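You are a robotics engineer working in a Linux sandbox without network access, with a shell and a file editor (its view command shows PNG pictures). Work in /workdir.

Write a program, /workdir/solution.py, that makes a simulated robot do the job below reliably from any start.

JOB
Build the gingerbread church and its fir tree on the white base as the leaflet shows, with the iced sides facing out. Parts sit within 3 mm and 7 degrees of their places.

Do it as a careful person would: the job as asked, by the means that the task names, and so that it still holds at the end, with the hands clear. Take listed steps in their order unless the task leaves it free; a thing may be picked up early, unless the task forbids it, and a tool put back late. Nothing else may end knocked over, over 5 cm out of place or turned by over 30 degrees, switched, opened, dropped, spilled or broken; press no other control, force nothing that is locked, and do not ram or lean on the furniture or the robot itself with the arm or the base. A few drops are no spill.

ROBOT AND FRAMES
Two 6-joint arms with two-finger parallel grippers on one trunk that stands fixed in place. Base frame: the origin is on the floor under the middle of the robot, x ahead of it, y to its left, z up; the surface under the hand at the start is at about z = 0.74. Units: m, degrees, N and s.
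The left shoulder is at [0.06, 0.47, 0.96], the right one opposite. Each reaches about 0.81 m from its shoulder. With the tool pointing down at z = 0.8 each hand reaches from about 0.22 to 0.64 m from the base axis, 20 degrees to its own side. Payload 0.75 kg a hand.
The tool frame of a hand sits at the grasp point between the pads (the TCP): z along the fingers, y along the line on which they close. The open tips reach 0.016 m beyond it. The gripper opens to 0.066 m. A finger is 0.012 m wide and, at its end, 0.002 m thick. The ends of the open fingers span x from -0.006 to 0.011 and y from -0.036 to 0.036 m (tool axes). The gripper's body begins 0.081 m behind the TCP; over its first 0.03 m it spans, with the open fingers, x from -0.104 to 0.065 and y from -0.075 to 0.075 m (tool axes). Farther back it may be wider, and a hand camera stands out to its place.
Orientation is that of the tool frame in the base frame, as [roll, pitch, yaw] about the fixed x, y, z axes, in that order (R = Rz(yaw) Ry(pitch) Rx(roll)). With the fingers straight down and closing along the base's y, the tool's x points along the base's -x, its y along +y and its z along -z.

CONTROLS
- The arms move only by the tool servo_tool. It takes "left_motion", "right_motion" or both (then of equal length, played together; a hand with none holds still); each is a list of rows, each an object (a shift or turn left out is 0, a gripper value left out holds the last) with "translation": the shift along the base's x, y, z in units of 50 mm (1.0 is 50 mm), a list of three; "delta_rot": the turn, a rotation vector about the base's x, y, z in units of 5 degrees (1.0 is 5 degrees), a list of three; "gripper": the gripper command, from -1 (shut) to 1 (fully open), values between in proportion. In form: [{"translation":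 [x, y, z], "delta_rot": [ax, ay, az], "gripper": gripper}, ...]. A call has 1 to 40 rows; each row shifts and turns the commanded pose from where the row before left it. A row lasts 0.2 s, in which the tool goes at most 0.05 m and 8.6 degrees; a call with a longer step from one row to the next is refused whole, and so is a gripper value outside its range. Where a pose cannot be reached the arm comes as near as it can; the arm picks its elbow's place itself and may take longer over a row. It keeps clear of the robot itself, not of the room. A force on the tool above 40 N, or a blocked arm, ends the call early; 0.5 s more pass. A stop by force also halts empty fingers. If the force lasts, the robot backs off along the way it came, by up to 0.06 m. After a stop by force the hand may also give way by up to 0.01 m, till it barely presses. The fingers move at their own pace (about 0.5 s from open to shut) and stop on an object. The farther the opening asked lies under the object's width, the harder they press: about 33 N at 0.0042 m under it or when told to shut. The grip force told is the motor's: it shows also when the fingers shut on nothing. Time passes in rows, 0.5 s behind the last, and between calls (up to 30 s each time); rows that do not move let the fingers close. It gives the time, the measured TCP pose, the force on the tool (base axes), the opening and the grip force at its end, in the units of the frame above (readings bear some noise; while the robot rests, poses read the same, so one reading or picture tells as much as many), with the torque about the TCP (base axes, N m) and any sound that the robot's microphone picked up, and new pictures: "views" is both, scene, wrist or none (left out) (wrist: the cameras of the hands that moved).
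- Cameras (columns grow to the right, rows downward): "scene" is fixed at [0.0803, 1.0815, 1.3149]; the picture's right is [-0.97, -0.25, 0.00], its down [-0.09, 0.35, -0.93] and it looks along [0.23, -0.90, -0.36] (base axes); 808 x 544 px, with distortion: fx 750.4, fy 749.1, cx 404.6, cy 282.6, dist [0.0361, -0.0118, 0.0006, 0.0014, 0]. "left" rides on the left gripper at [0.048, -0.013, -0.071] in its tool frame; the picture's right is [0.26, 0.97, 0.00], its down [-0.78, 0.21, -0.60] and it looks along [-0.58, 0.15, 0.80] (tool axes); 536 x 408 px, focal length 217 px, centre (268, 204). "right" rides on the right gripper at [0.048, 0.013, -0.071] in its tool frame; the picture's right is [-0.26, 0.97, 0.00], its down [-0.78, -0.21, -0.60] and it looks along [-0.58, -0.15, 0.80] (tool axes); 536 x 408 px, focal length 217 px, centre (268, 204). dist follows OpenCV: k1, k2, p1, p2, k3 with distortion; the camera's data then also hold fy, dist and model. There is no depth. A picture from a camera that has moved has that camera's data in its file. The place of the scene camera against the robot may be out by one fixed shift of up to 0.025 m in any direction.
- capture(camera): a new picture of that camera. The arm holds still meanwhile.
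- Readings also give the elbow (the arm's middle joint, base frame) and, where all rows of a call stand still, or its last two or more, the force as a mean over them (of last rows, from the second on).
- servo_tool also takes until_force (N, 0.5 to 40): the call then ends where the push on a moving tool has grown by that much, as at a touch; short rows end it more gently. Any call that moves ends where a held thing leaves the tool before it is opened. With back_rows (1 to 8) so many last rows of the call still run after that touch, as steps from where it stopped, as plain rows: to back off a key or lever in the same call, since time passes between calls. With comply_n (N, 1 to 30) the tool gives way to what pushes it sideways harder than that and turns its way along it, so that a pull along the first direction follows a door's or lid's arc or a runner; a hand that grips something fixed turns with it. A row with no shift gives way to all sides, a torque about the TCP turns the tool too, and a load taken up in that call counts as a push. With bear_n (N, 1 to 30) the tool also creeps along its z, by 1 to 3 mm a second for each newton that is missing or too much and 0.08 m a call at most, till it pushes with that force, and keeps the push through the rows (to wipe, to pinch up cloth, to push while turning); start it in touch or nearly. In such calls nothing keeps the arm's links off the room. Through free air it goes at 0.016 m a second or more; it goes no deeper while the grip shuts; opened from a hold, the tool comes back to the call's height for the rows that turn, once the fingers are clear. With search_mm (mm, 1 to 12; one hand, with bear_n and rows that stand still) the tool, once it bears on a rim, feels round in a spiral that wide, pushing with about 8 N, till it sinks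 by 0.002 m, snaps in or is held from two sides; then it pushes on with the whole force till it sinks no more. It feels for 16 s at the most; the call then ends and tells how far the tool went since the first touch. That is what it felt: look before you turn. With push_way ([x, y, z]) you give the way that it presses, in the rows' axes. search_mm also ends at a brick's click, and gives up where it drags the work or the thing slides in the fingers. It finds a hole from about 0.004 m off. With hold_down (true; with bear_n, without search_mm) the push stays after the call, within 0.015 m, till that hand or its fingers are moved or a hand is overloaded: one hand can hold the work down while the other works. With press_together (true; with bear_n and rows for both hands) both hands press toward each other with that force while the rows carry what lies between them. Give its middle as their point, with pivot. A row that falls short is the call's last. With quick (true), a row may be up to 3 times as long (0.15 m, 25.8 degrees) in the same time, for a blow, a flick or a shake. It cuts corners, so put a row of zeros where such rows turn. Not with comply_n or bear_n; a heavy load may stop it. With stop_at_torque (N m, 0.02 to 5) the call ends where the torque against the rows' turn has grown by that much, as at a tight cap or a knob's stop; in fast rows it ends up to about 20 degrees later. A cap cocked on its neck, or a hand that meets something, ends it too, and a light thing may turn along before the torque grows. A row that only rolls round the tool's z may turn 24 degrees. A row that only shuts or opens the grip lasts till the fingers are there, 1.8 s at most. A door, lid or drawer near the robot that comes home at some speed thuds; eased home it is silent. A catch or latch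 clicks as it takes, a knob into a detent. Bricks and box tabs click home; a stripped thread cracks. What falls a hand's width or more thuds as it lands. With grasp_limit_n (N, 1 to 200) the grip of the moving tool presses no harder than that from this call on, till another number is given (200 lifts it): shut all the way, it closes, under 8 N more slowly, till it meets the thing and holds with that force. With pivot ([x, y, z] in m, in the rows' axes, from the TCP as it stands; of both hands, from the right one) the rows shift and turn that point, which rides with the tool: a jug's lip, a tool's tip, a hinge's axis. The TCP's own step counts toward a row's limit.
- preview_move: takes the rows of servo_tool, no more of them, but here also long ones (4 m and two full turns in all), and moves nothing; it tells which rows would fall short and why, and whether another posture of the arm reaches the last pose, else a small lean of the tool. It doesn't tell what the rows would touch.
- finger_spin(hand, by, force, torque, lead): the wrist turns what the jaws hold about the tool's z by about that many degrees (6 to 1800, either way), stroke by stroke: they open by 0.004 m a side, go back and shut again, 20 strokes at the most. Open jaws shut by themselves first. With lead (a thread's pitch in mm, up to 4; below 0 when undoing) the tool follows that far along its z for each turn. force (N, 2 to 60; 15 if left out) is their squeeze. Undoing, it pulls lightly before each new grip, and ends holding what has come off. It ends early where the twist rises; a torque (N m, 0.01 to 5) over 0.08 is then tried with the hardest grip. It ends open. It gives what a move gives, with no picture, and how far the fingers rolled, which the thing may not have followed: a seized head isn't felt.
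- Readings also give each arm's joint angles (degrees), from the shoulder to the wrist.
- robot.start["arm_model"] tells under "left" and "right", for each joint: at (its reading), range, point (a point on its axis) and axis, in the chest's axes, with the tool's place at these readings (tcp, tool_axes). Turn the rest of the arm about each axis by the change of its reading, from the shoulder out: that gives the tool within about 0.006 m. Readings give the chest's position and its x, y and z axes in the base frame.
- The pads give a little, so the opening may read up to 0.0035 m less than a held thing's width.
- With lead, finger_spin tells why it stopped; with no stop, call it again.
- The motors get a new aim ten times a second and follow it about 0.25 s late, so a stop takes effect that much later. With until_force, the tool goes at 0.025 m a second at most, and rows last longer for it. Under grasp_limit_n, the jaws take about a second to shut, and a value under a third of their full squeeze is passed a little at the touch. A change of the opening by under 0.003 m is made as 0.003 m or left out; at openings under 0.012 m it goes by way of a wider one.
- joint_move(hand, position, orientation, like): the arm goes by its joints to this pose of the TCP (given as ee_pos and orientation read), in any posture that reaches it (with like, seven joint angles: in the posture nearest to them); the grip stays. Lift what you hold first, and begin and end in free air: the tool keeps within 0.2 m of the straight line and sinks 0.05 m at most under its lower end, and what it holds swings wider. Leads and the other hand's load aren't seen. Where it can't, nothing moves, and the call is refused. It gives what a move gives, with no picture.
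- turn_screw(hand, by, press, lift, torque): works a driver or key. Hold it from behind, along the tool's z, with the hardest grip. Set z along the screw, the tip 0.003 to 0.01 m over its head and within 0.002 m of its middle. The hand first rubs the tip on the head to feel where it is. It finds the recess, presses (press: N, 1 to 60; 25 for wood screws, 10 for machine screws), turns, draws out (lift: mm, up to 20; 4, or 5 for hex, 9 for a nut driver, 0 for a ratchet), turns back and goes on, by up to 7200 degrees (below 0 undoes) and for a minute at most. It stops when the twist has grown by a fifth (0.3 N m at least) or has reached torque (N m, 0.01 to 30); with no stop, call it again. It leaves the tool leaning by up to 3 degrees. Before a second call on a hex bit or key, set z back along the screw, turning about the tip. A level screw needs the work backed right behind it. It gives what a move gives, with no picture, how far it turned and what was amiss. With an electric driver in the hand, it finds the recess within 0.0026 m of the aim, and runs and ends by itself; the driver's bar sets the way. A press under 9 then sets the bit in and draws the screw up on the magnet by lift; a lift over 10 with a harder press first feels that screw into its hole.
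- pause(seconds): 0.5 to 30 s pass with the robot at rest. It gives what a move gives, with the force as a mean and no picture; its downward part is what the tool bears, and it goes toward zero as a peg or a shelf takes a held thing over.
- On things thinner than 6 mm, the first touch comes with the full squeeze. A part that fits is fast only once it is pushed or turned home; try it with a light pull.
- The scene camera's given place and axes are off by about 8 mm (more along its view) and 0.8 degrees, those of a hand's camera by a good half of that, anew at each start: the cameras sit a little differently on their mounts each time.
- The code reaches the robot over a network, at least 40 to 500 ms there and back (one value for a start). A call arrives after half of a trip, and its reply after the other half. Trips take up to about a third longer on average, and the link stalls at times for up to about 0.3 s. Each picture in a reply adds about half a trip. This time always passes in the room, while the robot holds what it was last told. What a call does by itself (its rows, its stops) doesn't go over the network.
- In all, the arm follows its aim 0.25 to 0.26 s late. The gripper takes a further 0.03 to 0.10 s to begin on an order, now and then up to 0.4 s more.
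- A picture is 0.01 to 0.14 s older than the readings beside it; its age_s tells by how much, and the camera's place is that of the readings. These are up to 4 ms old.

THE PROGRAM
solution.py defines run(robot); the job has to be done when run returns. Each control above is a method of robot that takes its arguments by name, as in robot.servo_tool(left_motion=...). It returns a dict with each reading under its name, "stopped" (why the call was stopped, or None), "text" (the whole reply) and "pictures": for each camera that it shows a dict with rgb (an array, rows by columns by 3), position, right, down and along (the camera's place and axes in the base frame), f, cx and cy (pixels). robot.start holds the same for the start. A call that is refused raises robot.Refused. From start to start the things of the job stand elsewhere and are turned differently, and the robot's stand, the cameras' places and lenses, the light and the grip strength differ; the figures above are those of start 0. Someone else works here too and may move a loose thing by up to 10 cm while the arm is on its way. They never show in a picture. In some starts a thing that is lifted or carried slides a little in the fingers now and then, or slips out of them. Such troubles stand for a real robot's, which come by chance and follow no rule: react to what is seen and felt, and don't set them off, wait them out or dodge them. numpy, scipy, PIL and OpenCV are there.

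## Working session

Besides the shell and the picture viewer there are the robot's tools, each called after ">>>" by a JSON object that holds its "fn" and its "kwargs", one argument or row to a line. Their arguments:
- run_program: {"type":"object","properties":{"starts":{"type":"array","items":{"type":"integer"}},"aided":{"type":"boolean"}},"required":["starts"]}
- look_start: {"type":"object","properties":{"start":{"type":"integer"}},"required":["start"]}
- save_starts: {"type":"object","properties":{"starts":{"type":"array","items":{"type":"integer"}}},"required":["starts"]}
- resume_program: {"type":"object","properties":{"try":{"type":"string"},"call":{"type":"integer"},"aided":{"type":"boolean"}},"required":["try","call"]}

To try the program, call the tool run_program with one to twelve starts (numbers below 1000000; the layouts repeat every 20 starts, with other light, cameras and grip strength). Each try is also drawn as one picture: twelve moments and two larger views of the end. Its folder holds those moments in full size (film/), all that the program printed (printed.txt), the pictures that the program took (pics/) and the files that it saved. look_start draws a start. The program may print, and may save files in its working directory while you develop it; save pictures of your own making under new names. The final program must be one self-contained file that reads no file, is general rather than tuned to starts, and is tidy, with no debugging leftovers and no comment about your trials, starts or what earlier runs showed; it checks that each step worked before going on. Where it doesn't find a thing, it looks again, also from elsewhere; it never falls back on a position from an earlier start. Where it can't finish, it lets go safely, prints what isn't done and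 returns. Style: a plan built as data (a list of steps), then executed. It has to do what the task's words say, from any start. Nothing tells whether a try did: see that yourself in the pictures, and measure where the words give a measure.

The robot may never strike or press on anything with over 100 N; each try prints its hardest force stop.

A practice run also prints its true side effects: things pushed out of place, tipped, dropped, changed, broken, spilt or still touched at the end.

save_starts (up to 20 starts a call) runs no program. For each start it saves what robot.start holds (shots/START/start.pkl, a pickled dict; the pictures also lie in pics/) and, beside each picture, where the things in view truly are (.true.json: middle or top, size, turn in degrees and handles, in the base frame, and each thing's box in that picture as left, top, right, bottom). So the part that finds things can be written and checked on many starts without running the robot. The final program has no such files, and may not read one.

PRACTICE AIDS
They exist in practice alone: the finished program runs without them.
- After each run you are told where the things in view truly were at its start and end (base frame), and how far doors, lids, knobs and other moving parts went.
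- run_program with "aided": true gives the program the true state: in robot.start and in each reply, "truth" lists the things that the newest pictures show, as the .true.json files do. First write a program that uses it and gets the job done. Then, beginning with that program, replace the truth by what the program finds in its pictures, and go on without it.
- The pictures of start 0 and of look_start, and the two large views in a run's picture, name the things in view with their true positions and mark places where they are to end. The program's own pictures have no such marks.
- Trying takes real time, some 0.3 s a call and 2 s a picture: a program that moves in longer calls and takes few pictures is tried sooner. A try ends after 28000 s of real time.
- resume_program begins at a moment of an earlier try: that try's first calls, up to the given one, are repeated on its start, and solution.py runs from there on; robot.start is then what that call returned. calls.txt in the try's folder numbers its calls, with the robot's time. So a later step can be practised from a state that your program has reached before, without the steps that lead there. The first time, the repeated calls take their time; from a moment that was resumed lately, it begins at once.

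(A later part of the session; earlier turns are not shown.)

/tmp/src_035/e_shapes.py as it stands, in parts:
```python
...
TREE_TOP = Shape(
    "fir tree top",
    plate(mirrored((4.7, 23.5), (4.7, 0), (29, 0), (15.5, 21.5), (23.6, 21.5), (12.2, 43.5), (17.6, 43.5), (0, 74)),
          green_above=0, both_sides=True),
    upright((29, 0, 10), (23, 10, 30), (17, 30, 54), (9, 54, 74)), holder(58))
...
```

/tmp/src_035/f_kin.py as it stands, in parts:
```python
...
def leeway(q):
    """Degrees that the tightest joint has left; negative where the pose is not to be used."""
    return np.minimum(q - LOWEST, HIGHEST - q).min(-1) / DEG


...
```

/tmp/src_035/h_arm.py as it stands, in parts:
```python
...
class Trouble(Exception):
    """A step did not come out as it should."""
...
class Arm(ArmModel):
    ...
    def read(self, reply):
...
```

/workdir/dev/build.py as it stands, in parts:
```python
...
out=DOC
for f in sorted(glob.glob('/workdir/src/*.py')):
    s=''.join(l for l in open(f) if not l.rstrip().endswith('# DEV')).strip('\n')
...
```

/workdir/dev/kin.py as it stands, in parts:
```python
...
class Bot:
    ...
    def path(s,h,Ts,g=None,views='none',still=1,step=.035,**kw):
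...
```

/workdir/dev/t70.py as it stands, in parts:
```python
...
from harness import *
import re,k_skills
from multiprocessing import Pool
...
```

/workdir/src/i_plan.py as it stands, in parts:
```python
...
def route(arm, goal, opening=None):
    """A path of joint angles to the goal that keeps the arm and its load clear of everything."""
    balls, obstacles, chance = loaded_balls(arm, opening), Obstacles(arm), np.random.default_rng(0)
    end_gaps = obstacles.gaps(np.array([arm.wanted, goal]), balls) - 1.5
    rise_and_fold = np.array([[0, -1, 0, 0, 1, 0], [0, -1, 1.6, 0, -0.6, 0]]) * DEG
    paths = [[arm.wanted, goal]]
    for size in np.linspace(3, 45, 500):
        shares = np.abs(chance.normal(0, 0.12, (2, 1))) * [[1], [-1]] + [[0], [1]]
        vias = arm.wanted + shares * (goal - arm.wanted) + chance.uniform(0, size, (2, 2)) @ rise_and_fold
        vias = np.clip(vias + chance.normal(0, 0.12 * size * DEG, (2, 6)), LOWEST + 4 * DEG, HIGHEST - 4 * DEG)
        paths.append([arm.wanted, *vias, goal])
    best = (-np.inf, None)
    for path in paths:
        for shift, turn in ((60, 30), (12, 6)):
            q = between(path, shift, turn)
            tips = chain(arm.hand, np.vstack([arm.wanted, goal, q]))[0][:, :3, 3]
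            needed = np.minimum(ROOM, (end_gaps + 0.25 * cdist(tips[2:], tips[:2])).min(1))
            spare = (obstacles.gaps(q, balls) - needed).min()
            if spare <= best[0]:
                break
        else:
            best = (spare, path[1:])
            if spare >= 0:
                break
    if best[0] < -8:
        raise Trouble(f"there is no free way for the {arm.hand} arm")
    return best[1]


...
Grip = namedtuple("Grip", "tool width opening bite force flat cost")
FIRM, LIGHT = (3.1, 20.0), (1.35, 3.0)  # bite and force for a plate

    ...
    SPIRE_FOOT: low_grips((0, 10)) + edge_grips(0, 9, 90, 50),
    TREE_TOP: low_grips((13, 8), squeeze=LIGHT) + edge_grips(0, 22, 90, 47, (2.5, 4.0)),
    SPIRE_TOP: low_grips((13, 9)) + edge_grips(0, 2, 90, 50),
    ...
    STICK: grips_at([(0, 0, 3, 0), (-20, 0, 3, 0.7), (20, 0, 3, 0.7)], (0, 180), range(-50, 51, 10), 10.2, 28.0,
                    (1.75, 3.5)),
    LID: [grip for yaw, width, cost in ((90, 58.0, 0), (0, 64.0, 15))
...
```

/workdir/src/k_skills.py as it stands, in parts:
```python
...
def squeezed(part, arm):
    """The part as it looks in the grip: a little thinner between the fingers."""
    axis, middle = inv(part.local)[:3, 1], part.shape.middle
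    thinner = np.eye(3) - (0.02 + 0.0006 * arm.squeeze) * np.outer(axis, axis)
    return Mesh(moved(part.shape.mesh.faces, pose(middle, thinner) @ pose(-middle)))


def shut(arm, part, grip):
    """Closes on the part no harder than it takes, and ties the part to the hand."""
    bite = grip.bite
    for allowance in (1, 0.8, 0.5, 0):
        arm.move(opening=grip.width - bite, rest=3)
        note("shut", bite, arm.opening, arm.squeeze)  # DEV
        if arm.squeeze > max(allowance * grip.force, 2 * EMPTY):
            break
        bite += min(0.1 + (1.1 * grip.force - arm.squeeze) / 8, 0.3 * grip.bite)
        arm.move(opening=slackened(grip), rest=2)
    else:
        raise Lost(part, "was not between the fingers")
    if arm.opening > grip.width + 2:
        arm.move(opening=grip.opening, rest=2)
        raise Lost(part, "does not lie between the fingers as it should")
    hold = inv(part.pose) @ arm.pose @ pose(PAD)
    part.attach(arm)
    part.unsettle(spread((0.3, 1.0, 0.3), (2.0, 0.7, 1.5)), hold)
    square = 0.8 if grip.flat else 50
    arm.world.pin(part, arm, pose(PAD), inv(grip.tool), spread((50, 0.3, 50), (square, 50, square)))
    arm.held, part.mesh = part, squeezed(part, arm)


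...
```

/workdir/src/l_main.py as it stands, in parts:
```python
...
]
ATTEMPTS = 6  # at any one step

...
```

View /workdir/runs/037_start73/film.png

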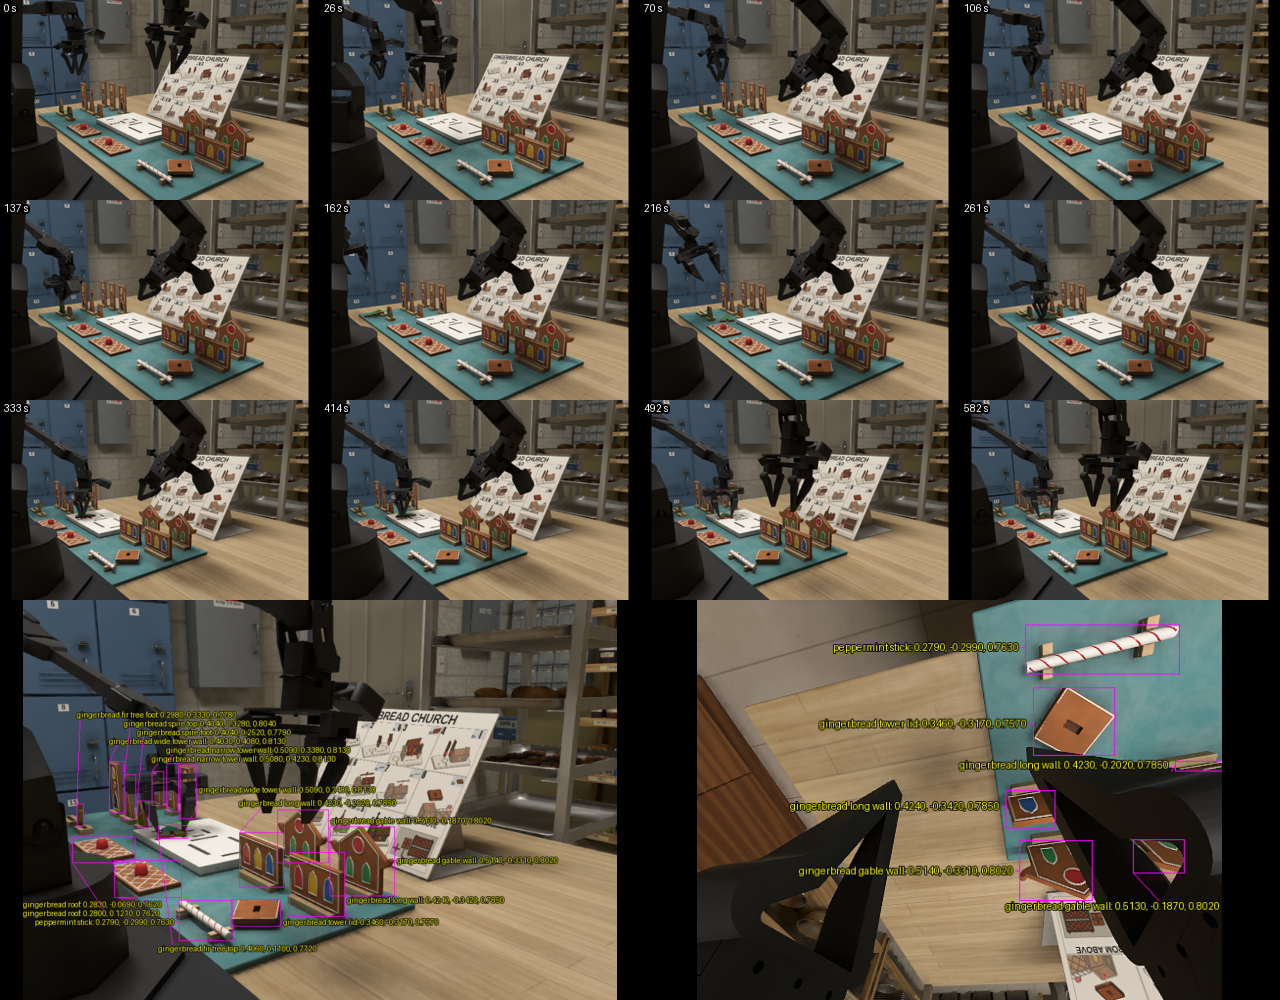

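```bash
cd /workdir && cat dev/ed.py && sed -n 1,121p src/f_kin.py | grep -n -A6 "def leeway" && python - <<'E'
import sys; sys.path.insert(0,'dev')
def sub(f,a,b):
    p='/workdir/src/'+f+'.py'; s=open(p).read(); assert s.count(a)==1,(f,a,s.count(a)); open(p,'w').write(s.replace(a,b))
sub('i_plan','FIRM, LIGHT = (3.1, 20.0), (1.35, 3.0)  # bite and force for a plate','FIRM, LIGHT = (3.1, 20.0), (1.8, 3.0)  # bite and force for a plate; the top of the fir tree is soft')
sub('i_plan','(1.75, 3.5)','(2.1, 3.5)')
sub('i_plan','(2.5, 4.0)','LIGHT')
sub('i_plan','''    rise_and_fold = np.array''','''    if leeway(goal) < -9 or end_gaps[1] < -14:
        raise Trouble(f"the {arm.hand} hand cannot get there")
    if end_gaps[1] < 0:  # DEV
        note("EVENT goal gap", float(end_gaps[1]))  # DEV
    rise_and_fold = np.array''')
sub('k_skills','''    """The part as it looks in the grip: a little thinner between the fingers."""
    axis, middle = inv(part.local)[:3, 1], part.shape.middle
    thinner = np.eye(3) - (0.02 + 0.0006 * arm.squeeze) * np.outer(axis, axis)
''','''    """The part as it looks in the grip: a little thinner between the fingers, and the soft one as thin as their gap."""
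    axis, middle, loss = inv(part.local)[:3, 1], part.shape.middle, 0.02 + 0.0006 * arm.squeeze
    if part.shape is TREE_TOP:
        loss = max(loss, 1 - (arm.opening + 0.03 * arm.squeeze - 0.3) / arm.grip.width)
    thinner = np.eye(3) - loss * np.outer(axis, axis)
''')
sub('k_skills','''    """Closes on the part no harder than it takes, and ties the part to the hand."""
    bite = grip.bite
''','''    """Closes on the part no harder than it takes, a little harder after a mishap, and ties the part to the hand."""
    bite = grip.bite + 0.3 * min(len(arm.failed), 2) * grip.flat
''')
sub('l_main','ATTEMPTS = 6','ATTEMPTS = 8')
E
grep -n "grip.opening\|arm.grip" src/*.py | head -20; python dev/build.py /tmp/solution_038.py; cp dev/stub.py solution.py; rm -rf /tmp/src_038; cp -r src /tmp/src_038; df -h /workdir | tail -1
```

```text
def sub(f,*pairs):
    f='/workdir/'+f; s=open(f).read()
    for a,b in zip(pairs[::2],pairs[1::2]):
        assert s.count(a)==1,(f,a,s.count(a)); s=s.replace(a,b)
    open(f,'w').write(s)
def cut(f,a,b,new):
    f='/workdir/'+f; s=open(f).read(); assert s.count(a)==1,(f,a,s.count(a)); i=s.index(a); j=len(s) if b is None else s.index(b,i+1)
    open(f,'w').write(s[:i]+new+s[j:])
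52:def leeway(q):
53-    """Degrees that the tightest joint has left; negative where the pose is not to be used."""
54-    return np.minimum(q - LOWEST, HIGHEST - q).min(-1) / DEG
55-
56-
57-def gravity_torques(hand, q):
58-    """Roughly what each joint bears of the arm's weight, in N m."""
src/i_plan.py:270:    return strain(arm, part, tools, [grip.opening for grip in grips] * len(places)).reshape(len(places), len(grips))
src/i_plan.py:307:Choice = namedtuple("Choice", "arm grips costs")
src/i_plan.py:309:Transfer = namedtuple("Transfer", "cost part arm grip way meeting taker second in_air", defaults=[None] * 8)
src/i_plan.py:317:    balls = [hand_balls(grip.opening if grip.flat else grip.width) for grip in (first, second)]
src/i_plan.py:374:    return arm.grip._replace(tool=inv(arm.held.local))
src/k_skills.py:21:        loss = max(loss, 1 - (arm.opening + 0.03 * arm.squeeze - 0.3) / arm.grip.width)
src/k_skills.py:39:        arm.move(opening=grip.opening, rest=2)
src/k_skills.py:50:    arm.grip, planned = grip, part.local @ grip.tool
src/k_skills.py:59:    travel(arm, backed(part.pose @ grip.tool), grip.opening, look=part)
src/k_skills.py:87:    arm.move([arm.q], slackened(arm.grip), rest=1, touching=True)
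src/k_skills.py:118:    firm = 7.4 + 0.09 * arm.grip.force  # newtons felt plus millimetres of lag that mean it goes no deeper
src/k_skills.py:332:                travel(arm, backed(part.pose @ grip.tool), grip.opening, look=part)
src/k_skills.py:363:        if arm.grip:
src/k_skills.py:364:            arm.failed.append(arm.grip)
src/k_skills.py:365:            if not arm.held and arm.opening < slackened(arm.grip) - 3:
src/k_skills.py:366:                arm.move(opening=slackened(arm.grip), rest=2)
2361 lines; long: [] []
/dev/vda        252G   14G   68G  17% /
```

>>> {"fn": "run_program", "kwargs": {
  "starts": [44,66,69,70,71,75,77,78,61,80,83,93],
  "aided": true
}}

```text
start 44: the program ran to its end; ended at 1029 s after 347 calls; force stops 0; side effects: none; picture: runs/038_start44/film.png
truly, at the start (base frame, m): gingerbread gable wall middle [0.53, -0.17, 0.802], turned -90.0 degrees; gingerbread gable wall middle [0.53, -0.315, 0.802], turned -90.0 degrees; gingerbread long wall middle [0.44, -0.185, 0.785], turned -90.0 degrees; gingerbread long wall middle [0.44, -0.325, 0.785], turned -90.0 degrees; gingerbread narrow tower wall middle [0.53, 0.44, 0.813], turned -90.0 degrees; gingerbread narrow tower wall middle [0.53, 0.355, 0.813], turned -90.0 degrees; gingerbread wide tower wall middle [0.53, 0.265, 0.813], turned -90.0 degrees; gingerbread wide tower wall middle [0.425, 0.425, 0.813], turned -90.0 degrees; gingerbread spire foot middle [0.425, 0.27, 0.779], turned -90.0 degrees; gingerbread spire top middle [0.425, 0.345, 0.804], turned -90.0 degrees; gingerbread fir tree foot middle [0.315, 0.31, 0.777], turned -90.0 degrees; gingerbread fir tree top middle [0.315, 0.41, 0.787], turned -90.0 degrees; gingerbread roof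 middle [0.3, -0.05, 0.762], turned -90.0 degrees; gingerbread roof middle [0.3, 0.14, 0.762], turned -90.0 degrees; peppermint stick middle [0.295, -0.28, 0.763], turned -90.0 degrees; gingerbread tower lid middle [0.379, -0.314, 0.757], turned 62.0 degrees
truly, at the end (base frame, m): gingerbread gable wall middle [0.46, -0.069, 0.808], turned 0.0 degrees; gingerbread gable wall middle [0.46, 0.053, 0.808], turned 180.0 degrees; gingerbread long wall middle [0.419, -0.008, 0.791], turned -90.0 degrees; gingerbread narrow tower wall middle [0.46, 0.123, 0.819], turned -180.0 degrees; gingerbread wide tower wall middle [0.434, 0.1, 0.819], turned -90.0 degrees; gingerbread wide tower wall middle [0.486, 0.1, 0.819], turned 90.0 degrees; gingerbread spire foot middle [0.46, 0.099, 0.912], turned -180.0 degrees; gingerbread spire top middle [0.46, 0.099, 0.945], turned 90.0 degrees; gingerbread fir tree foot middle [0.415, 0.162, 0.783], turned 180.0 degrees; gingerbread fir tree top middle [0.415, 0.162, 0.805], turned 91.0 degrees; gingerbread roof middle [0.495, -0.008, 0.85], turned -90.0 degrees; gingerbread roof middle [0.425, -0.008, 0.85], turned 90.0 degrees; peppermint stick middle [0.46, -0.009, 0.867], turned 90.0 degrees; gingerbread tower lid middle [0.461, 0.099, 0.883], turned -90.0 degrees

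start 66: the program ran to its end; ended at 1179 s after 409 calls; force stops 0; side effects: none; picture: runs/038_start66/film.png
truly, at the start (base frame, m): gingerbread gable wall middle [0.53, -0.17, 0.802], turned -90.0 degrees; gingerbread gable wall middle [0.53, -0.315, 0.802], turned -90.0 degrees; gingerbread long wall middle [0.44, -0.185, 0.785], turned -90.0 degrees; gingerbread long wall middle [0.44, -0.325, 0.785], turned -90.0 degrees; gingerbread narrow tower wall middle [0.53, 0.44, 0.813], turned -90.0 degrees; gingerbread narrow tower wall middle [0.53, 0.355, 0.813], turned -90.0 degrees; gingerbread wide tower wall middle [0.53, 0.265, 0.813], turned -90.0 degrees; gingerbread wide tower wall middle [0.425, 0.425, 0.813], turned -90.0 degrees; gingerbread spire foot middle [0.425, 0.27, 0.779], turned -90.0 degrees; gingerbread spire top middle [0.425, 0.345, 0.804], turned -90.0 degrees; gingerbread fir tree foot middle [0.315, 0.31, 0.777], turned -90.0 degrees; gingerbread fir tree top middle [0.315, 0.41, 0.787], turned -90.0 degrees; gingerbread roof middle [0.3, -0.05, 0.762], turned -90.0 degrees; gingerbread roof middle [0.3, 0.14, 0.762], turned -90.0 degrees; peppermint stick middle [0.295, -0.28, 0.763], turned -90.0 degrees; gingerbread tower lid middle [0.355, -0.294, 0.757], turned -151.0 degrees
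truly, at the end (base frame, m): gingerbread gable wall middle [0.46, -0.069, 0.808], turned 0.0 degrees; gingerbread gable wall middle [0.46, 0.053, 0.808], turned 180.0 degrees; gingerbread long wall middle [0.419, -0.008, 0.791], turned -90.0 degrees; gingerbread narrow tower wall middle [0.461, 0.077, 0.819], turned 0.0 degrees; gingerbread narrow tower wall middle [0.461, 0.123, 0.819], turned -180.0 degrees; gingerbread wide tower wall middle [0.434, 0.1, 0.819], turned -90.0 degrees; gingerbread wide tower wall middle [0.486, 0.1, 0.819], turned 90.0 degrees; gingerbread spire foot middle [0.461, 0.099, 0.912], turned -180.0 degrees; gingerbread spire top middle [0.46, 0.099, 0.946], turned 90.0 degrees; gingerbread fir tree foot middle [0.416, 0.162, 0.783], turned 180.0 degrees; gingerbread fir tree top middle [0.416, 0.161, 0.805], turned 91.0 degrees; gingerbread roof middle [0.495, -0.009, 0.85], turned -90.0 degrees; gingerbread roof middle [0.425, -0.008, 0.85], turned 90.0 degrees; peppermint stick middle [0.46, -0.007, 0.867], turned 90.0 degrees; gingerbread tower lid middle [0.461, 0.099, 0.883], turned 90.0 degrees
Mishap: the narrow tower wall sits 5 mm and 5 degrees off.
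Mishap: the narrow tower wall sits 4 mm and 4 degrees off.

start 69: the program ran to its end; ended at 854 s after 325 calls; force stops 0; side effects: none; picture: runs/038_start69/film.png
truly, at the start (base frame, m): gingerbread gable wall middle [0.53, -0.27, 0.802], turned -90.0 degrees; gingerbread gable wall middle [0.53, -0.415, 0.802], turned -90.0 degrees; gingerbread long wall middle [0.44, -0.285, 0.785], turned -90.0 degrees; gingerbread long wall middle [0.44, -0.425, 0.785], turned -90.0 degrees; gingerbread narrow tower wall middle [0.53, 0.34, 0.813], turned -90.0 degrees; gingerbread narrow tower wall middle [0.53, 0.255, 0.813], turned -90.0 degrees; gingerbread wide tower wall middle [0.53, 0.165, 0.813], turned -90.0 degrees; gingerbread wide tower wall middle [0.425, 0.325, 0.813], turned -90.0 degrees; gingerbread spire foot middle [0.425, 0.17, 0.779], turned -90.0 degrees; gingerbread spire top middle [0.425, 0.245, 0.804], turned -90.0 degrees; gingerbread fir tree foot middle [0.315, 0.21, 0.777], turned -90.0 degrees; gingerbread fir tree top middle [0.315, 0.31, 0.787], turned -90.0 degrees; gingerbread roof middle [0.3, -0.15, 0.762], turned -90.0 degrees; gingerbread roof middle [0.3, 0.04, 0.762], turned -90.0 degrees; peppermint stick middle [0.295, -0.38, 0.763], turned -90.0 degrees; gingerbread tower lid middle [0.362, -0.347, 0.757], turned -69.0 degrees
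truly, at the end (base frame, m): gingerbread gable wall middle [0.46, -0.169, 0.808], turned 0.0 degrees; gingerbread gable wall middle [0.46, -0.047, 0.808], turned -180.0 degrees; gingerbread long wall middle [0.419, -0.108, 0.791], turned -90.0 degrees; gingerbread narrow tower wall middle [0.46, 0.024, 0.82], turned 180.0 degrees; gingerbread wide tower wall middle [0.434, 0.0, 0.819], turned -90.0 degrees; gingerbread wide tower wall middle [0.486, 0.0, 0.819], turned 90.0 degrees; gingerbread spire foot middle [0.46, 0.0, 0.912], turned 179.0 degrees; gingerbread spire top middle [0.46, 0.0, 0.946], turned -91.0 degrees; gingerbread fir tree foot middle [0.415, 0.062, 0.783], turned -180.0 degrees; gingerbread fir tree top middle [0.415, 0.061, 0.805], turned 91.0 degrees; gingerbread roof middle [0.495, -0.108, 0.85], turned 90.0 degrees; gingerbread roof middle [0.425, -0.108, 0.85], turned 90.0 degrees; peppermint stick middle [0.46, -0.108, 0.867], turned 90.0 degrees; gingerbread tower lid middle [0.46, 0.0, 0.884], turned 90.0 degrees

start 70: the program ran to its end; ended at 873 s after 322 calls; force stops 0; side effects: none; picture: runs/038_start70/film.png
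truly, at the start (base frame, m): gingerbread gable wall middle [0.53, -0.27, 0.802], turned -90.0 degrees; gingerbread gable wall middle [0.53, -0.415, 0.802], turned -90.0 degrees; gingerbread long wall middle [0.44, -0.285, 0.785], turned -90.0 degrees; gingerbread long wall middle [0.44, -0.425, 0.785], turned -90.0 degrees; gingerbread narrow tower wall middle [0.53, 0.34, 0.813], turned -90.0 degrees; gingerbread narrow tower wall middle [0.53, 0.255, 0.813], turned -90.0 degrees; gingerbread wide tower wall middle [0.53, 0.165, 0.813], turned -90.0 degrees; gingerbread wide tower wall middle [0.425, 0.325, 0.813], turned -90.0 degrees; gingerbread spire foot middle [0.425, 0.17, 0.779], turned -90.0 degrees; gingerbread spire top middle [0.425, 0.245, 0.804], turned -90.0 degrees; gingerbread fir tree foot middle [0.315, 0.21, 0.777], turned -90.0 degrees; gingerbread fir tree top middle [0.315, 0.31, 0.787], turned -90.0 degrees; gingerbread roof middle [0.3, -0.15, 0.762], turned -90.0 degrees; gingerbread roof middle [0.3, 0.04, 0.762], turned -90.0 degrees; peppermint stick middle [0.295, -0.38, 0.763], turned -90.0 degrees; gingerbread tower lid middle [0.368, -0.316, 0.757], turned 135.0 degrees
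truly, at the end (base frame, m): gingerbread gable wall middle [0.461, -0.169, 0.808], turned 0.0 degrees; gingerbread gable wall middle [0.461, -0.047, 0.808], turned -180.0 degrees; gingerbread long wall middle [0.419, -0.108, 0.791], turned -90.0 degrees; gingerbread narrow tower wall middle [0.46, 0.023, 0.819], turned -180.0 degrees; gingerbread wide tower wall middle [0.434, 0.0, 0.819], turned -90.0 degrees; gingerbread wide tower wall middle [0.486, 0.0, 0.819], turned 90.0 degrees; gingerbread spire foot middle [0.46, -0.001, 0.912], turned 180.0 degrees; gingerbread spire top middle [0.46, -0.001, 0.945], turned -90.0 degrees; gingerbread fir tree foot middle [0.416, 0.062, 0.783], turned -180.0 degrees; gingerbread fir tree top middle [0.416, 0.061, 0.805], turned 91.0 degrees; gingerbread roof middle [0.496, -0.108, 0.85], turned 90.0 degrees; gingerbread roof middle [0.426, -0.108, 0.85], turned 90.0 degrees; peppermint stick middle [0.461, -0.107, 0.867], turned 90.0 degrees; gingerbread tower lid middle [0.46, -0.001, 0.883], turned -90.0 degrees

start 71: the program ran to its end; ended at 1110 s after 366 calls; force stops 0; side effects: none; picture: runs/038_start71/film.png
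truly, at the start (base frame, m): gingerbread gable wall middle [0.53, -0.17, 0.802], turned -90.0 degrees; gingerbread gable wall middle [0.53, -0.315, 0.802], turned -90.0 degrees; gingerbread long wall middle [0.44, -0.185, 0.785], turned -90.0 degrees; gingerbread long wall middle [0.44, -0.325, 0.785], turned -90.0 degrees; gingerbread narrow tower wall middle [0.53, 0.44, 0.813], turned -90.0 degrees; gingerbread narrow tower wall middle [0.53, 0.355, 0.813], turned -90.0 degrees; gingerbread wide tower wall middle [0.53, 0.265, 0.813], turned -90.0 degrees; gingerbread wide tower wall middle [0.425, 0.425, 0.813], turned -90.0 degrees; gingerbread spire foot middle [0.425, 0.27, 0.779], turned -90.0 degrees; gingerbread spire top middle [0.425, 0.345, 0.804], turned -90.0 degrees; gingerbread fir tree foot middle [0.315, 0.31, 0.777], turned -90.0 degrees; gingerbread fir tree top middle [0.315, 0.41, 0.787], turned -90.0 degrees; gingerbread roof middle [0.3, -0.05, 0.762], turned -90.0 degrees; gingerbread roof middle [0.3, 0.14, 0.762], turned -90.0 degrees; peppermint stick middle [0.295, -0.28, 0.763], turned -90.0 degrees; gingerbread tower lid middle [0.383, -0.272, 0.757], turned -24.0 degrees
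truly, at the end (base frame, m): gingerbread gable wall middle [0.46, -0.069, 0.808], turned 0.0 degrees; gingerbread gable wall middle [0.461, 0.053, 0.808], turned 180.0 degrees; gingerbread long wall middle [0.419, -0.008, 0.791], turned -90.0 degrees; gingerbread narrow tower wall middle [0.461, 0.123, 0.819], turned -180.0 degrees; gingerbread wide tower wall middle [0.434, 0.1, 0.819], turned -90.0 degrees; gingerbread wide tower wall middle [0.487, 0.1, 0.819], turned 90.0 degrees; gingerbread spire foot middle [0.46, 0.1, 0.912], turned 180.0 degrees; gingerbread spire top middle [0.459, 0.1, 0.945], turned 90.0 degrees; gingerbread fir tree foot middle [0.416, 0.162, 0.783], turned 180.0 degrees; gingerbread fir tree top middle [0.416, 0.162, 0.805], turned 90.0 degrees; gingerbread roof middle [0.496, -0.008, 0.85], turned -90.0 degrees; gingerbread roof middle [0.426, -0.008, 0.85], turned 90.0 degrees; peppermint stick middle [0.461, -0.007, 0.867], turned 90.0 degrees; gingerbread tower lid middle [0.46, 0.1, 0.883], turned 90.0 degrees
Mishap: the roof slipped out of the fingers.
Mishap: the tower lid has moved.
Mishap: the tower lid has moved.

start 75: the program ran to its end; ended at 964 s after 380 calls; force stops 0; side effects: none; picture: runs/038_start75/film.png
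truly, at the start (base frame, m): gingerbread gable wall middle [0.53, -0.27, 0.802], turned -90.0 degrees; gingerbread gable wall middle [0.53, -0.415, 0.802], turned -90.0 degrees; gingerbread long wall middle [0.44, -0.285, 0.785], turned -90.0 degrees; gingerbread long wall middle [0.44, -0.425, 0.785], turned -90.0 degrees; gingerbread narrow tower wall middle [0.53, 0.34, 0.813], turned -90.0 degrees; gingerbread narrow tower wall middle [0.53, 0.255, 0.813], turned -90.0 degrees; gingerbread wide tower wall middle [0.53, 0.165, 0.813], turned -90.0 degrees; gingerbread wide tower wall middle [0.425, 0.325, 0.813], turned -90.0 degrees; gingerbread spire foot middle [0.425, 0.17, 0.779], turned -90.0 degrees; gingerbread spire top middle [0.425, 0.245, 0.804], turned -90.0 degrees; gingerbread fir tree foot middle [0.315, 0.21, 0.777], turned -90.0 degrees; gingerbread fir tree top middle [0.315, 0.31, 0.787], turned -90.0 degrees; gingerbread roof middle [0.3, -0.15, 0.762], turned -90.0 degrees; gingerbread roof middle [0.3, 0.04, 0.762], turned -90.0 degrees; peppermint stick middle [0.295, -0.38, 0.763], turned -90.0 degrees; gingerbread tower lid middle [0.37, -0.351, 0.757], turned -100.0 degrees
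truly, at the end (base frame, m): gingerbread gable wall middle [0.46, -0.17, 0.808], turned 0.0 degrees; gingerbread gable wall middle [0.461, -0.047, 0.808], turned 180.0 degrees; gingerbread long wall middle [0.419, -0.108, 0.791], turned -90.0 degrees; gingerbread narrow tower wall middle [0.461, -0.024, 0.819], turned 0.0 degrees; gingerbread narrow tower wall middle [0.461, 0.023, 0.819], turned -180.0 degrees; gingerbread wide tower wall middle [0.434, 0.0, 0.819], turned -90.0 degrees; gingerbread wide tower wall middle [0.487, -0.001, 0.82], turned 90.0 degrees; gingerbread spire foot middle [0.461, -0.001, 0.912], turned 180.0 degrees; gingerbread spire top middle [0.461, -0.001, 0.946], turned -90.0 degrees; gingerbread fir tree foot middle [0.416, 0.061, 0.783], turned 180.0 degrees; gingerbread fir tree top middle [0.416, 0.061, 0.805], turned 90.0 degrees; gingerbread roof middle [0.496, -0.11, 0.85], turned 90.0 degrees; gingerbread roof middle [0.426, -0.108, 0.85], turned 90.0 degrees; peppermint stick middle [0.461, -0.108, 0.867], turned 90.0 degrees; gingerbread tower lid middle [0.462, -0.001, 0.884], turned 90.0 degrees

start 77: the program ran to its end; ended at 1009 s after 363 calls; force stops 0; side effects: none; picture: runs/038_start77/film.png
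truly, at the start (base frame, m): gingerbread gable wall middle [0.53, -0.17, 0.802], turned -90.0 degrees; gingerbread gable wall middle [0.53, -0.315, 0.802], turned -90.0 degrees; gingerbread long wall middle [0.44, -0.185, 0.785], turned -90.0 degrees; gingerbread long wall middle [0.44, -0.325, 0.785], turned -90.0 degrees; gingerbread narrow tower wall middle [0.53, 0.44, 0.813], turned -90.0 degrees; gingerbread narrow tower wall middle [0.53, 0.355, 0.813], turned -90.0 degrees; gingerbread wide tower wall middle [0.53, 0.265, 0.813], turned -90.0 degrees; gingerbread wide tower wall middle [0.425, 0.425, 0.813], turned -90.0 degrees; gingerbread spire foot middle [0.425, 0.27, 0.779], turned -90.0 degrees; gingerbread spire top middle [0.425, 0.345, 0.804], turned -90.0 degrees; gingerbread fir tree foot middle [0.315, 0.31, 0.777], turned -90.0 degrees; gingerbread fir tree top middle [0.315, 0.41, 0.787], turned -90.0 degrees; gingerbread roof middle [0.3, -0.05, 0.762], turned -90.0 degrees; gingerbread roof middle [0.3, 0.14, 0.762], turned -90.0 degrees; peppermint stick middle [0.295, -0.28, 0.763], turned -90.0 degrees; gingerbread tower lid middle [0.35, -0.238, 0.757], turned 4.0 degrees
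truly, at the end (base frame, m): gingerbread gable wall middle [0.46, -0.069, 0.808], turned 0.0 degrees; gingerbread gable wall middle [0.46, 0.053, 0.808], turned 180.0 degrees; gingerbread long wall middle [0.419, -0.008, 0.791], turned -90.0 degrees; gingerbread narrow tower wall middle [0.461, 0.123, 0.819], turned -180.0 degrees; gingerbread wide tower wall middle [0.434, 0.1, 0.819], turned -90.0 degrees; gingerbread wide tower wall middle [0.486, 0.1, 0.819], turned 90.0 degrees; gingerbread spire foot middle [0.46, 0.1, 0.912], turned -180.0 degrees; gingerbread spire top middle [0.46, 0.1, 0.945], turned 90.0 degrees; gingerbread fir tree foot middle [0.416, 0.162, 0.783], turned 180.0 degrees; gingerbread fir tree top middle [0.416, 0.161, 0.805], turned 90.0 degrees; gingerbread roof middle [0.495, -0.008, 0.85], turned -90.0 degrees; gingerbread roof middle [0.425, -0.007, 0.85], turned 90.0 degrees; peppermint stick middle [0.46, -0.008, 0.867], turned 90.0 degrees; gingerbread tower lid middle [0.46, 0.1, 0.883], turned -89.0 degrees
Mishap: the fir tree top slipped out of the fingers.

start 78: the program ran to its end; ended at 910 s after 315 calls; force stops 0; side effects: none; picture: runs/038_start78/film.png
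truly, at the start (base frame, m): gingerbread gable wall middle [0.48, -0.22, 0.802], turned -90.0 degrees; gingerbread gable wall middle [0.48, -0.365, 0.802], turned -90.0 degrees; gingerbread long wall middle [0.39, -0.235, 0.785], turned -90.0 degrees; gingerbread long wall middle [0.39, -0.375, 0.785], turned -90.0 degrees; gingerbread narrow tower wall middle [0.48, 0.39, 0.813], turned -90.0 degrees; gingerbread narrow tower wall middle [0.48, 0.305, 0.813], turned -90.0 degrees; gingerbread wide tower wall middle [0.48, 0.215, 0.813], turned -90.0 degrees; gingerbread wide tower wall middle [0.375, 0.375, 0.813], turned -90.0 degrees; gingerbread spire foot middle [0.375, 0.22, 0.779], turned -90.0 degrees; gingerbread spire top middle [0.375, 0.295, 0.804], turned -90.0 degrees; gingerbread fir tree foot middle [0.265, 0.26, 0.777], turned -90.0 degrees; gingerbread fir tree top middle [0.265, 0.36, 0.787], turned -90.0 degrees; gingerbread roof middle [0.25, -0.1, 0.762], turned -90.0 degrees; gingerbread roof middle [0.25, 0.09, 0.762], turned -90.0 degrees; peppermint stick middle [0.245, -0.33, 0.763], turned -90.0 degrees; gingerbread tower lid middle [0.302, -0.33, 0.757], turned 158.0 degrees
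truly, at the end (base frame, m): gingerbread gable wall middle [0.41, -0.119, 0.808], turned 0.0 degrees; gingerbread gable wall middle [0.41, 0.003, 0.808], turned -180.0 degrees; gingerbread long wall middle [0.369, -0.058, 0.791], turned -90.0 degrees; gingerbread narrow tower wall middle [0.411, 0.073, 0.819], turned -180.0 degrees; gingerbread wide tower wall middle [0.384, 0.05, 0.819], turned -90.0 degrees; gingerbread wide tower wall middle [0.436, 0.05, 0.819], turned 90.0 degrees; gingerbread spire foot middle [0.41, 0.049, 0.912], turned -180.0 degrees; gingerbread spire top middle [0.41, 0.05, 0.945], turned 90.0 degrees; gingerbread fir tree foot middle [0.366, 0.112, 0.783], turned 180.0 degrees; gingerbread fir tree top middle [0.365, 0.111, 0.805], turned 91.0 degrees; gingerbread roof middle [0.445, -0.059, 0.85], turned 90.0 degrees; gingerbread roof middle [0.375, -0.059, 0.85], turned 90.0 degrees; peppermint stick middle [0.41, -0.057, 0.867], turned 90.0 degrees; gingerbread tower lid middle [0.411, 0.049, 0.883], turned -90.0 degrees

start 61: the program ran to its end; ended at 997 s after 349 calls; force stops 0; side effects: none; picture: runs/038_start61/film.png
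truly, at the start (base frame, m): gingerbread gable wall middle [0.48, -0.17, 0.802], turned -90.0 degrees; gingerbread gable wall middle [0.48, -0.315, 0.802], turned -90.0 degrees; gingerbread long wall middle [0.39, -0.185, 0.785], turned -90.0 degrees; gingerbread long wall middle [0.39, -0.325, 0.785], turned -90.0 degrees; gingerbread narrow tower wall middle [0.48, 0.44, 0.813], turned -90.0 degrees; gingerbread narrow tower wall middle [0.48, 0.355, 0.813], turned -90.0 degrees; gingerbread wide tower wall middle [0.48, 0.265, 0.813], turned -90.0 degrees; gingerbread wide tower wall middle [0.375, 0.425, 0.813], turned -90.0 degrees; gingerbread spire foot middle [0.375, 0.27, 0.779], turned -90.0 degrees; gingerbread spire top middle [0.375, 0.345, 0.804], turned -90.0 degrees; gingerbread fir tree foot middle [0.265, 0.31, 0.777], turned -90.0 degrees; gingerbread fir tree top middle [0.265, 0.41, 0.787], turned -90.0 degrees; gingerbread roof middle [0.25, -0.05, 0.762], turned -90.0 degrees; gingerbread roof middle [0.25, 0.14, 0.762], turned -90.0 degrees; peppermint stick middle [0.245, -0.28, 0.763], turned -90.0 degrees; gingerbread tower lid middle [0.331, -0.229, 0.757], turned 100.0 degrees
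truly, at the end (base frame, m): gingerbread gable wall middle [0.41, -0.069, 0.808], turned 0.0 degrees; gingerbread gable wall middle [0.41, 0.053, 0.808], turned 180.0 degrees; gingerbread long wall middle [0.369, -0.009, 0.791], turned -90.0 degrees; gingerbread narrow tower wall middle [0.411, 0.123, 0.819], turned 180.0 degrees; gingerbread narrow tower wall middle [0.411, 0.076, 0.819], turned 0.0 degrees; gingerbread wide tower wall middle [0.384, 0.1, 0.819], turned -90.0 degrees; gingerbread wide tower wall middle [0.437, 0.1, 0.82], turned 90.0 degrees; gingerbread spire foot middle [0.41, 0.099, 0.912], turned -180.0 degrees; gingerbread spire top middle [0.411, 0.098, 0.946], turned 90.0 degrees; gingerbread fir tree foot middle [0.365, 0.161, 0.783], turned 180.0 degrees; gingerbread fir tree top middle [0.364, 0.161, 0.805], turned 91.0 degrees; gingerbread roof middle [0.375, -0.008, 0.85], turned -90.0 degrees; gingerbread roof middle [0.445, -0.008, 0.85], turned 90.0 degrees; peppermint stick middle [0.41, -0.008, 0.867], turned 90.0 degrees; gingerbread tower lid middle [0.411, 0.099, 0.884], turned 90.0 degrees

start 80: the program ran to its end; ended at 1139 s after 405 calls; force stops 0; side effects: none; picture: runs/038_start80/film.png
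truly, at the start (base frame, m): gingerbread gable wall middle [0.53, -0.27, 0.802], turned -90.0 degrees; gingerbread gable wall middle [0.53, -0.415, 0.802], turned -90.0 degrees; gingerbread long wall middle [0.44, -0.285, 0.785], turned -90.0 degrees; gingerbread long wall middle [0.44, -0.425, 0.785], turned -90.0 degrees; gingerbread narrow tower wall middle [0.53, 0.34, 0.813], turned -90.0 degrees; gingerbread narrow tower wall middle [0.53, 0.255, 0.813], turned -90.0 degrees; gingerbread wide tower wall middle [0.53, 0.165, 0.813], turned -90.0 degrees; gingerbread wide tower wall middle [0.425, 0.325, 0.813], turned -90.0 degrees; gingerbread spire foot middle [0.425, 0.17, 0.779], turned -90.0 degrees; gingerbread spire top middle [0.425, 0.245, 0.804], turned -90.0 degrees; gingerbread fir tree foot middle [0.315, 0.21, 0.777], turned -90.0 degrees; gingerbread fir tree top middle [0.315, 0.31, 0.787], turned -90.0 degrees; gingerbread roof middle [0.3, -0.15, 0.762], turned -90.0 degrees; gingerbread roof middle [0.3, 0.04, 0.762], turned -90.0 degrees; peppermint stick middle [0.295, -0.38, 0.763], turned -90.0 degrees; gingerbread tower lid middle [0.38, -0.345, 0.757], turned 160.0 degrees
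truly, at the end (base frame, m): gingerbread gable wall middle [0.463, -0.169, 0.808], turned 0.0 degrees; gingerbread gable wall middle [0.463, -0.047, 0.808], turned 180.0 degrees; gingerbread long wall middle [0.422, -0.108, 0.791], turned -90.0 degrees; gingerbread narrow tower wall middle [0.464, -0.024, 0.819], turned 0.0 degrees; gingerbread narrow tower wall middle [0.464, 0.023, 0.819], turned 180.0 degrees; gingerbread wide tower wall middle [0.437, -0.001, 0.82], turned -90.0 degrees; gingerbread wide tower wall middle [0.489, -0.001, 0.819], turned 90.0 degrees; gingerbread spire foot middle [0.463, -0.001, 0.912], turned 0.0 degrees; gingerbread spire top middle [0.463, -0.001, 0.946], turned -90.0 degrees; gingerbread fir tree foot middle [0.419, 0.061, 0.783], turned 180.0 degrees; gingerbread fir tree top middle [0.419, 0.061, 0.805], turned 90.0 degrees; gingerbread roof middle [0.498, -0.108, 0.85], turned 90.0 degrees; gingerbread roof middle [0.428, -0.108, 0.85], turned 90.0 degrees; peppermint stick middle [0.463, -0.109, 0.867], turned 90.0 degrees; gingerbread tower lid middle [0.463, 0.0, 0.884], turned 90.0 degrees
Mishap: the left hand cannot reach there.
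Mishap: the spire foot does not line up with its place.

start 83: the program ran to its end; ended at 999 s after 349 calls; force stops 0; side effects: none; picture: runs/038_start83/film.png
truly, at the start (base frame, m): gingerbread gable wall middle [0.53, -0.32, 0.802], turned -90.0 degrees; gingerbread gable wall middle [0.53, -0.465, 0.802], turned -90.0 degrees; gingerbread long wall middle [0.44, -0.335, 0.785], turned -90.0 degrees; gingerbread long wall middle [0.44, -0.475, 0.785], turned -90.0 degrees; gingerbread narrow tower wall middle [0.53, 0.29, 0.813], turned -90.0 degrees; gingerbread narrow tower wall middle [0.53, 0.205, 0.813], turned -90.0 degrees; gingerbread wide tower wall middle [0.53, 0.115, 0.813], turned -90.0 degrees; gingerbread wide tower wall middle [0.425, 0.275, 0.813], turned -90.0 degrees; gingerbread spire foot middle [0.425, 0.12, 0.779], turned -90.0 degrees; gingerbread spire top middle [0.425, 0.195, 0.804], turned -90.0 degrees; gingerbread fir tree foot middle [0.315, 0.16, 0.777], turned -90.0 degrees; gingerbread fir tree top middle [0.315, 0.26, 0.787], turned -90.0 degrees; gingerbread roof middle [0.3, -0.2, 0.762], turned -90.0 degrees; gingerbread roof middle [0.3, -0.01, 0.762], turned -90.0 degrees; peppermint stick middle [0.295, -0.43, 0.763], turned -90.0 degrees; gingerbread tower lid middle [0.37, -0.452, 0.757], turned -167.0 degrees
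truly, at the end (base frame, m): gingerbread gable wall middle [0.46, -0.219, 0.808], turned 0.0 degrees; gingerbread gable wall middle [0.461, -0.097, 0.808], turned 180.0 degrees; gingerbread long wall middle [0.419, -0.158, 0.791], turned -90.0 degrees; gingerbread narrow tower wall middle [0.46, -0.073, 0.819], turned 0.0 degrees; gingerbread narrow tower wall middle [0.46, -0.027, 0.819], turned -180.0 degrees; gingerbread wide tower wall middle [0.434, -0.05, 0.819], turned -89.0 degrees; gingerbread wide tower wall middle [0.486, -0.05, 0.819], turned 90.0 degrees; gingerbread spire foot middle [0.46, -0.051, 0.912], turned 0.0 degrees; gingerbread spire top middle [0.46, -0.051, 0.946], turned -90.0 degrees; gingerbread fir tree foot middle [0.415, 0.012, 0.783], turned 180.0 degrees; gingerbread fir tree top middle [0.415, 0.011, 0.805], turned 90.0 degrees; gingerbread roof middle [0.495, -0.158, 0.85], turned 90.0 degrees; gingerbread roof middle [0.425, -0.157, 0.85], turned 90.0 degrees; peppermint stick middle [0.46, -0.158, 0.867], turned 90.0 degrees; gingerbread tower lid middle [0.461, -0.051, 0.883], turned 90.0 degrees
Mishap: the right hand cannot get there.

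start 93: the program ran to its end; ended at 969 s after 357 calls; force stops 0; side effects: none; picture: runs/038_start93/film.png
truly, at the start (base frame, m): gingerbread gable wall middle [0.58, -0.32, 0.802], turned -90.0 degrees; gingerbread gable wall middle [0.58, -0.465, 0.802], turned -90.0 degrees; gingerbread long wall middle [0.49, -0.335, 0.785], turned -90.0 degrees; gingerbread long wall middle [0.49, -0.475, 0.785], turned -90.0 degrees; gingerbread narrow tower wall middle [0.58, 0.29, 0.813], turned -90.0 degrees; gingerbread narrow tower wall middle [0.58, 0.205, 0.813], turned -90.0 degrees; gingerbread wide tower wall middle [0.58, 0.115, 0.813], turned -90.0 degrees; gingerbread wide tower wall middle [0.475, 0.275, 0.813], turned -90.0 degrees; gingerbread spire foot middle [0.475, 0.12, 0.779], turned -90.0 degrees; gingerbread spire top middle [0.475, 0.195, 0.804], turned -90.0 degrees; gingerbread fir tree foot middle [0.365, 0.16, 0.777], turned -90.0 degrees; gingerbread fir tree top middle [0.365, 0.26, 0.787], turned -90.0 degrees; gingerbread roof middle [0.35, -0.2, 0.762], turned -90.0 degrees; gingerbread roof middle [0.35, -0.01, 0.762], turned -90.0 degrees; peppermint stick middle [0.345, -0.43, 0.763], turned -90.0 degrees; gingerbread tower lid middle [0.408, -0.449, 0.757], turned 142.0 degrees
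truly, at the end (base frame, m): gingerbread gable wall middle [0.51, -0.219, 0.808], turned 0.0 degrees; gingerbread gable wall middle [0.511, -0.097, 0.808], turned 180.0 degrees; gingerbread long wall middle [0.469, -0.158, 0.791], turned -90.0 degrees; gingerbread narrow tower wall middle [0.51, -0.073, 0.819], turned 0.0 degrees; gingerbread narrow tower wall middle [0.51, -0.027, 0.819], turned -180.0 degrees; gingerbread wide tower wall middle [0.484, -0.05, 0.819], turned -90.0 degrees; gingerbread wide tower wall middle [0.536, -0.05, 0.819], turned 90.0 degrees; gingerbread spire foot middle [0.51, -0.05, 0.912], turned 0.0 degrees; gingerbread spire top middle [0.51, -0.05, 0.945], turned -90.0 degrees; gingerbread fir tree foot middle [0.465, 0.012, 0.783], turned -180.0 degrees; gingerbread fir tree top middle [0.466, 0.012, 0.805], turned 90.0 degrees; gingerbread roof middle [0.475, -0.158, 0.85], turned -90.0 degrees; gingerbread roof middle [0.545, -0.158, 0.85], turned -90.0 degrees; peppermint stick middle [0.51, -0.158, 0.867], turned 90.0 degrees; gingerbread tower lid middle [0.511, -0.05, 0.883], turned -90.0 degrees
```

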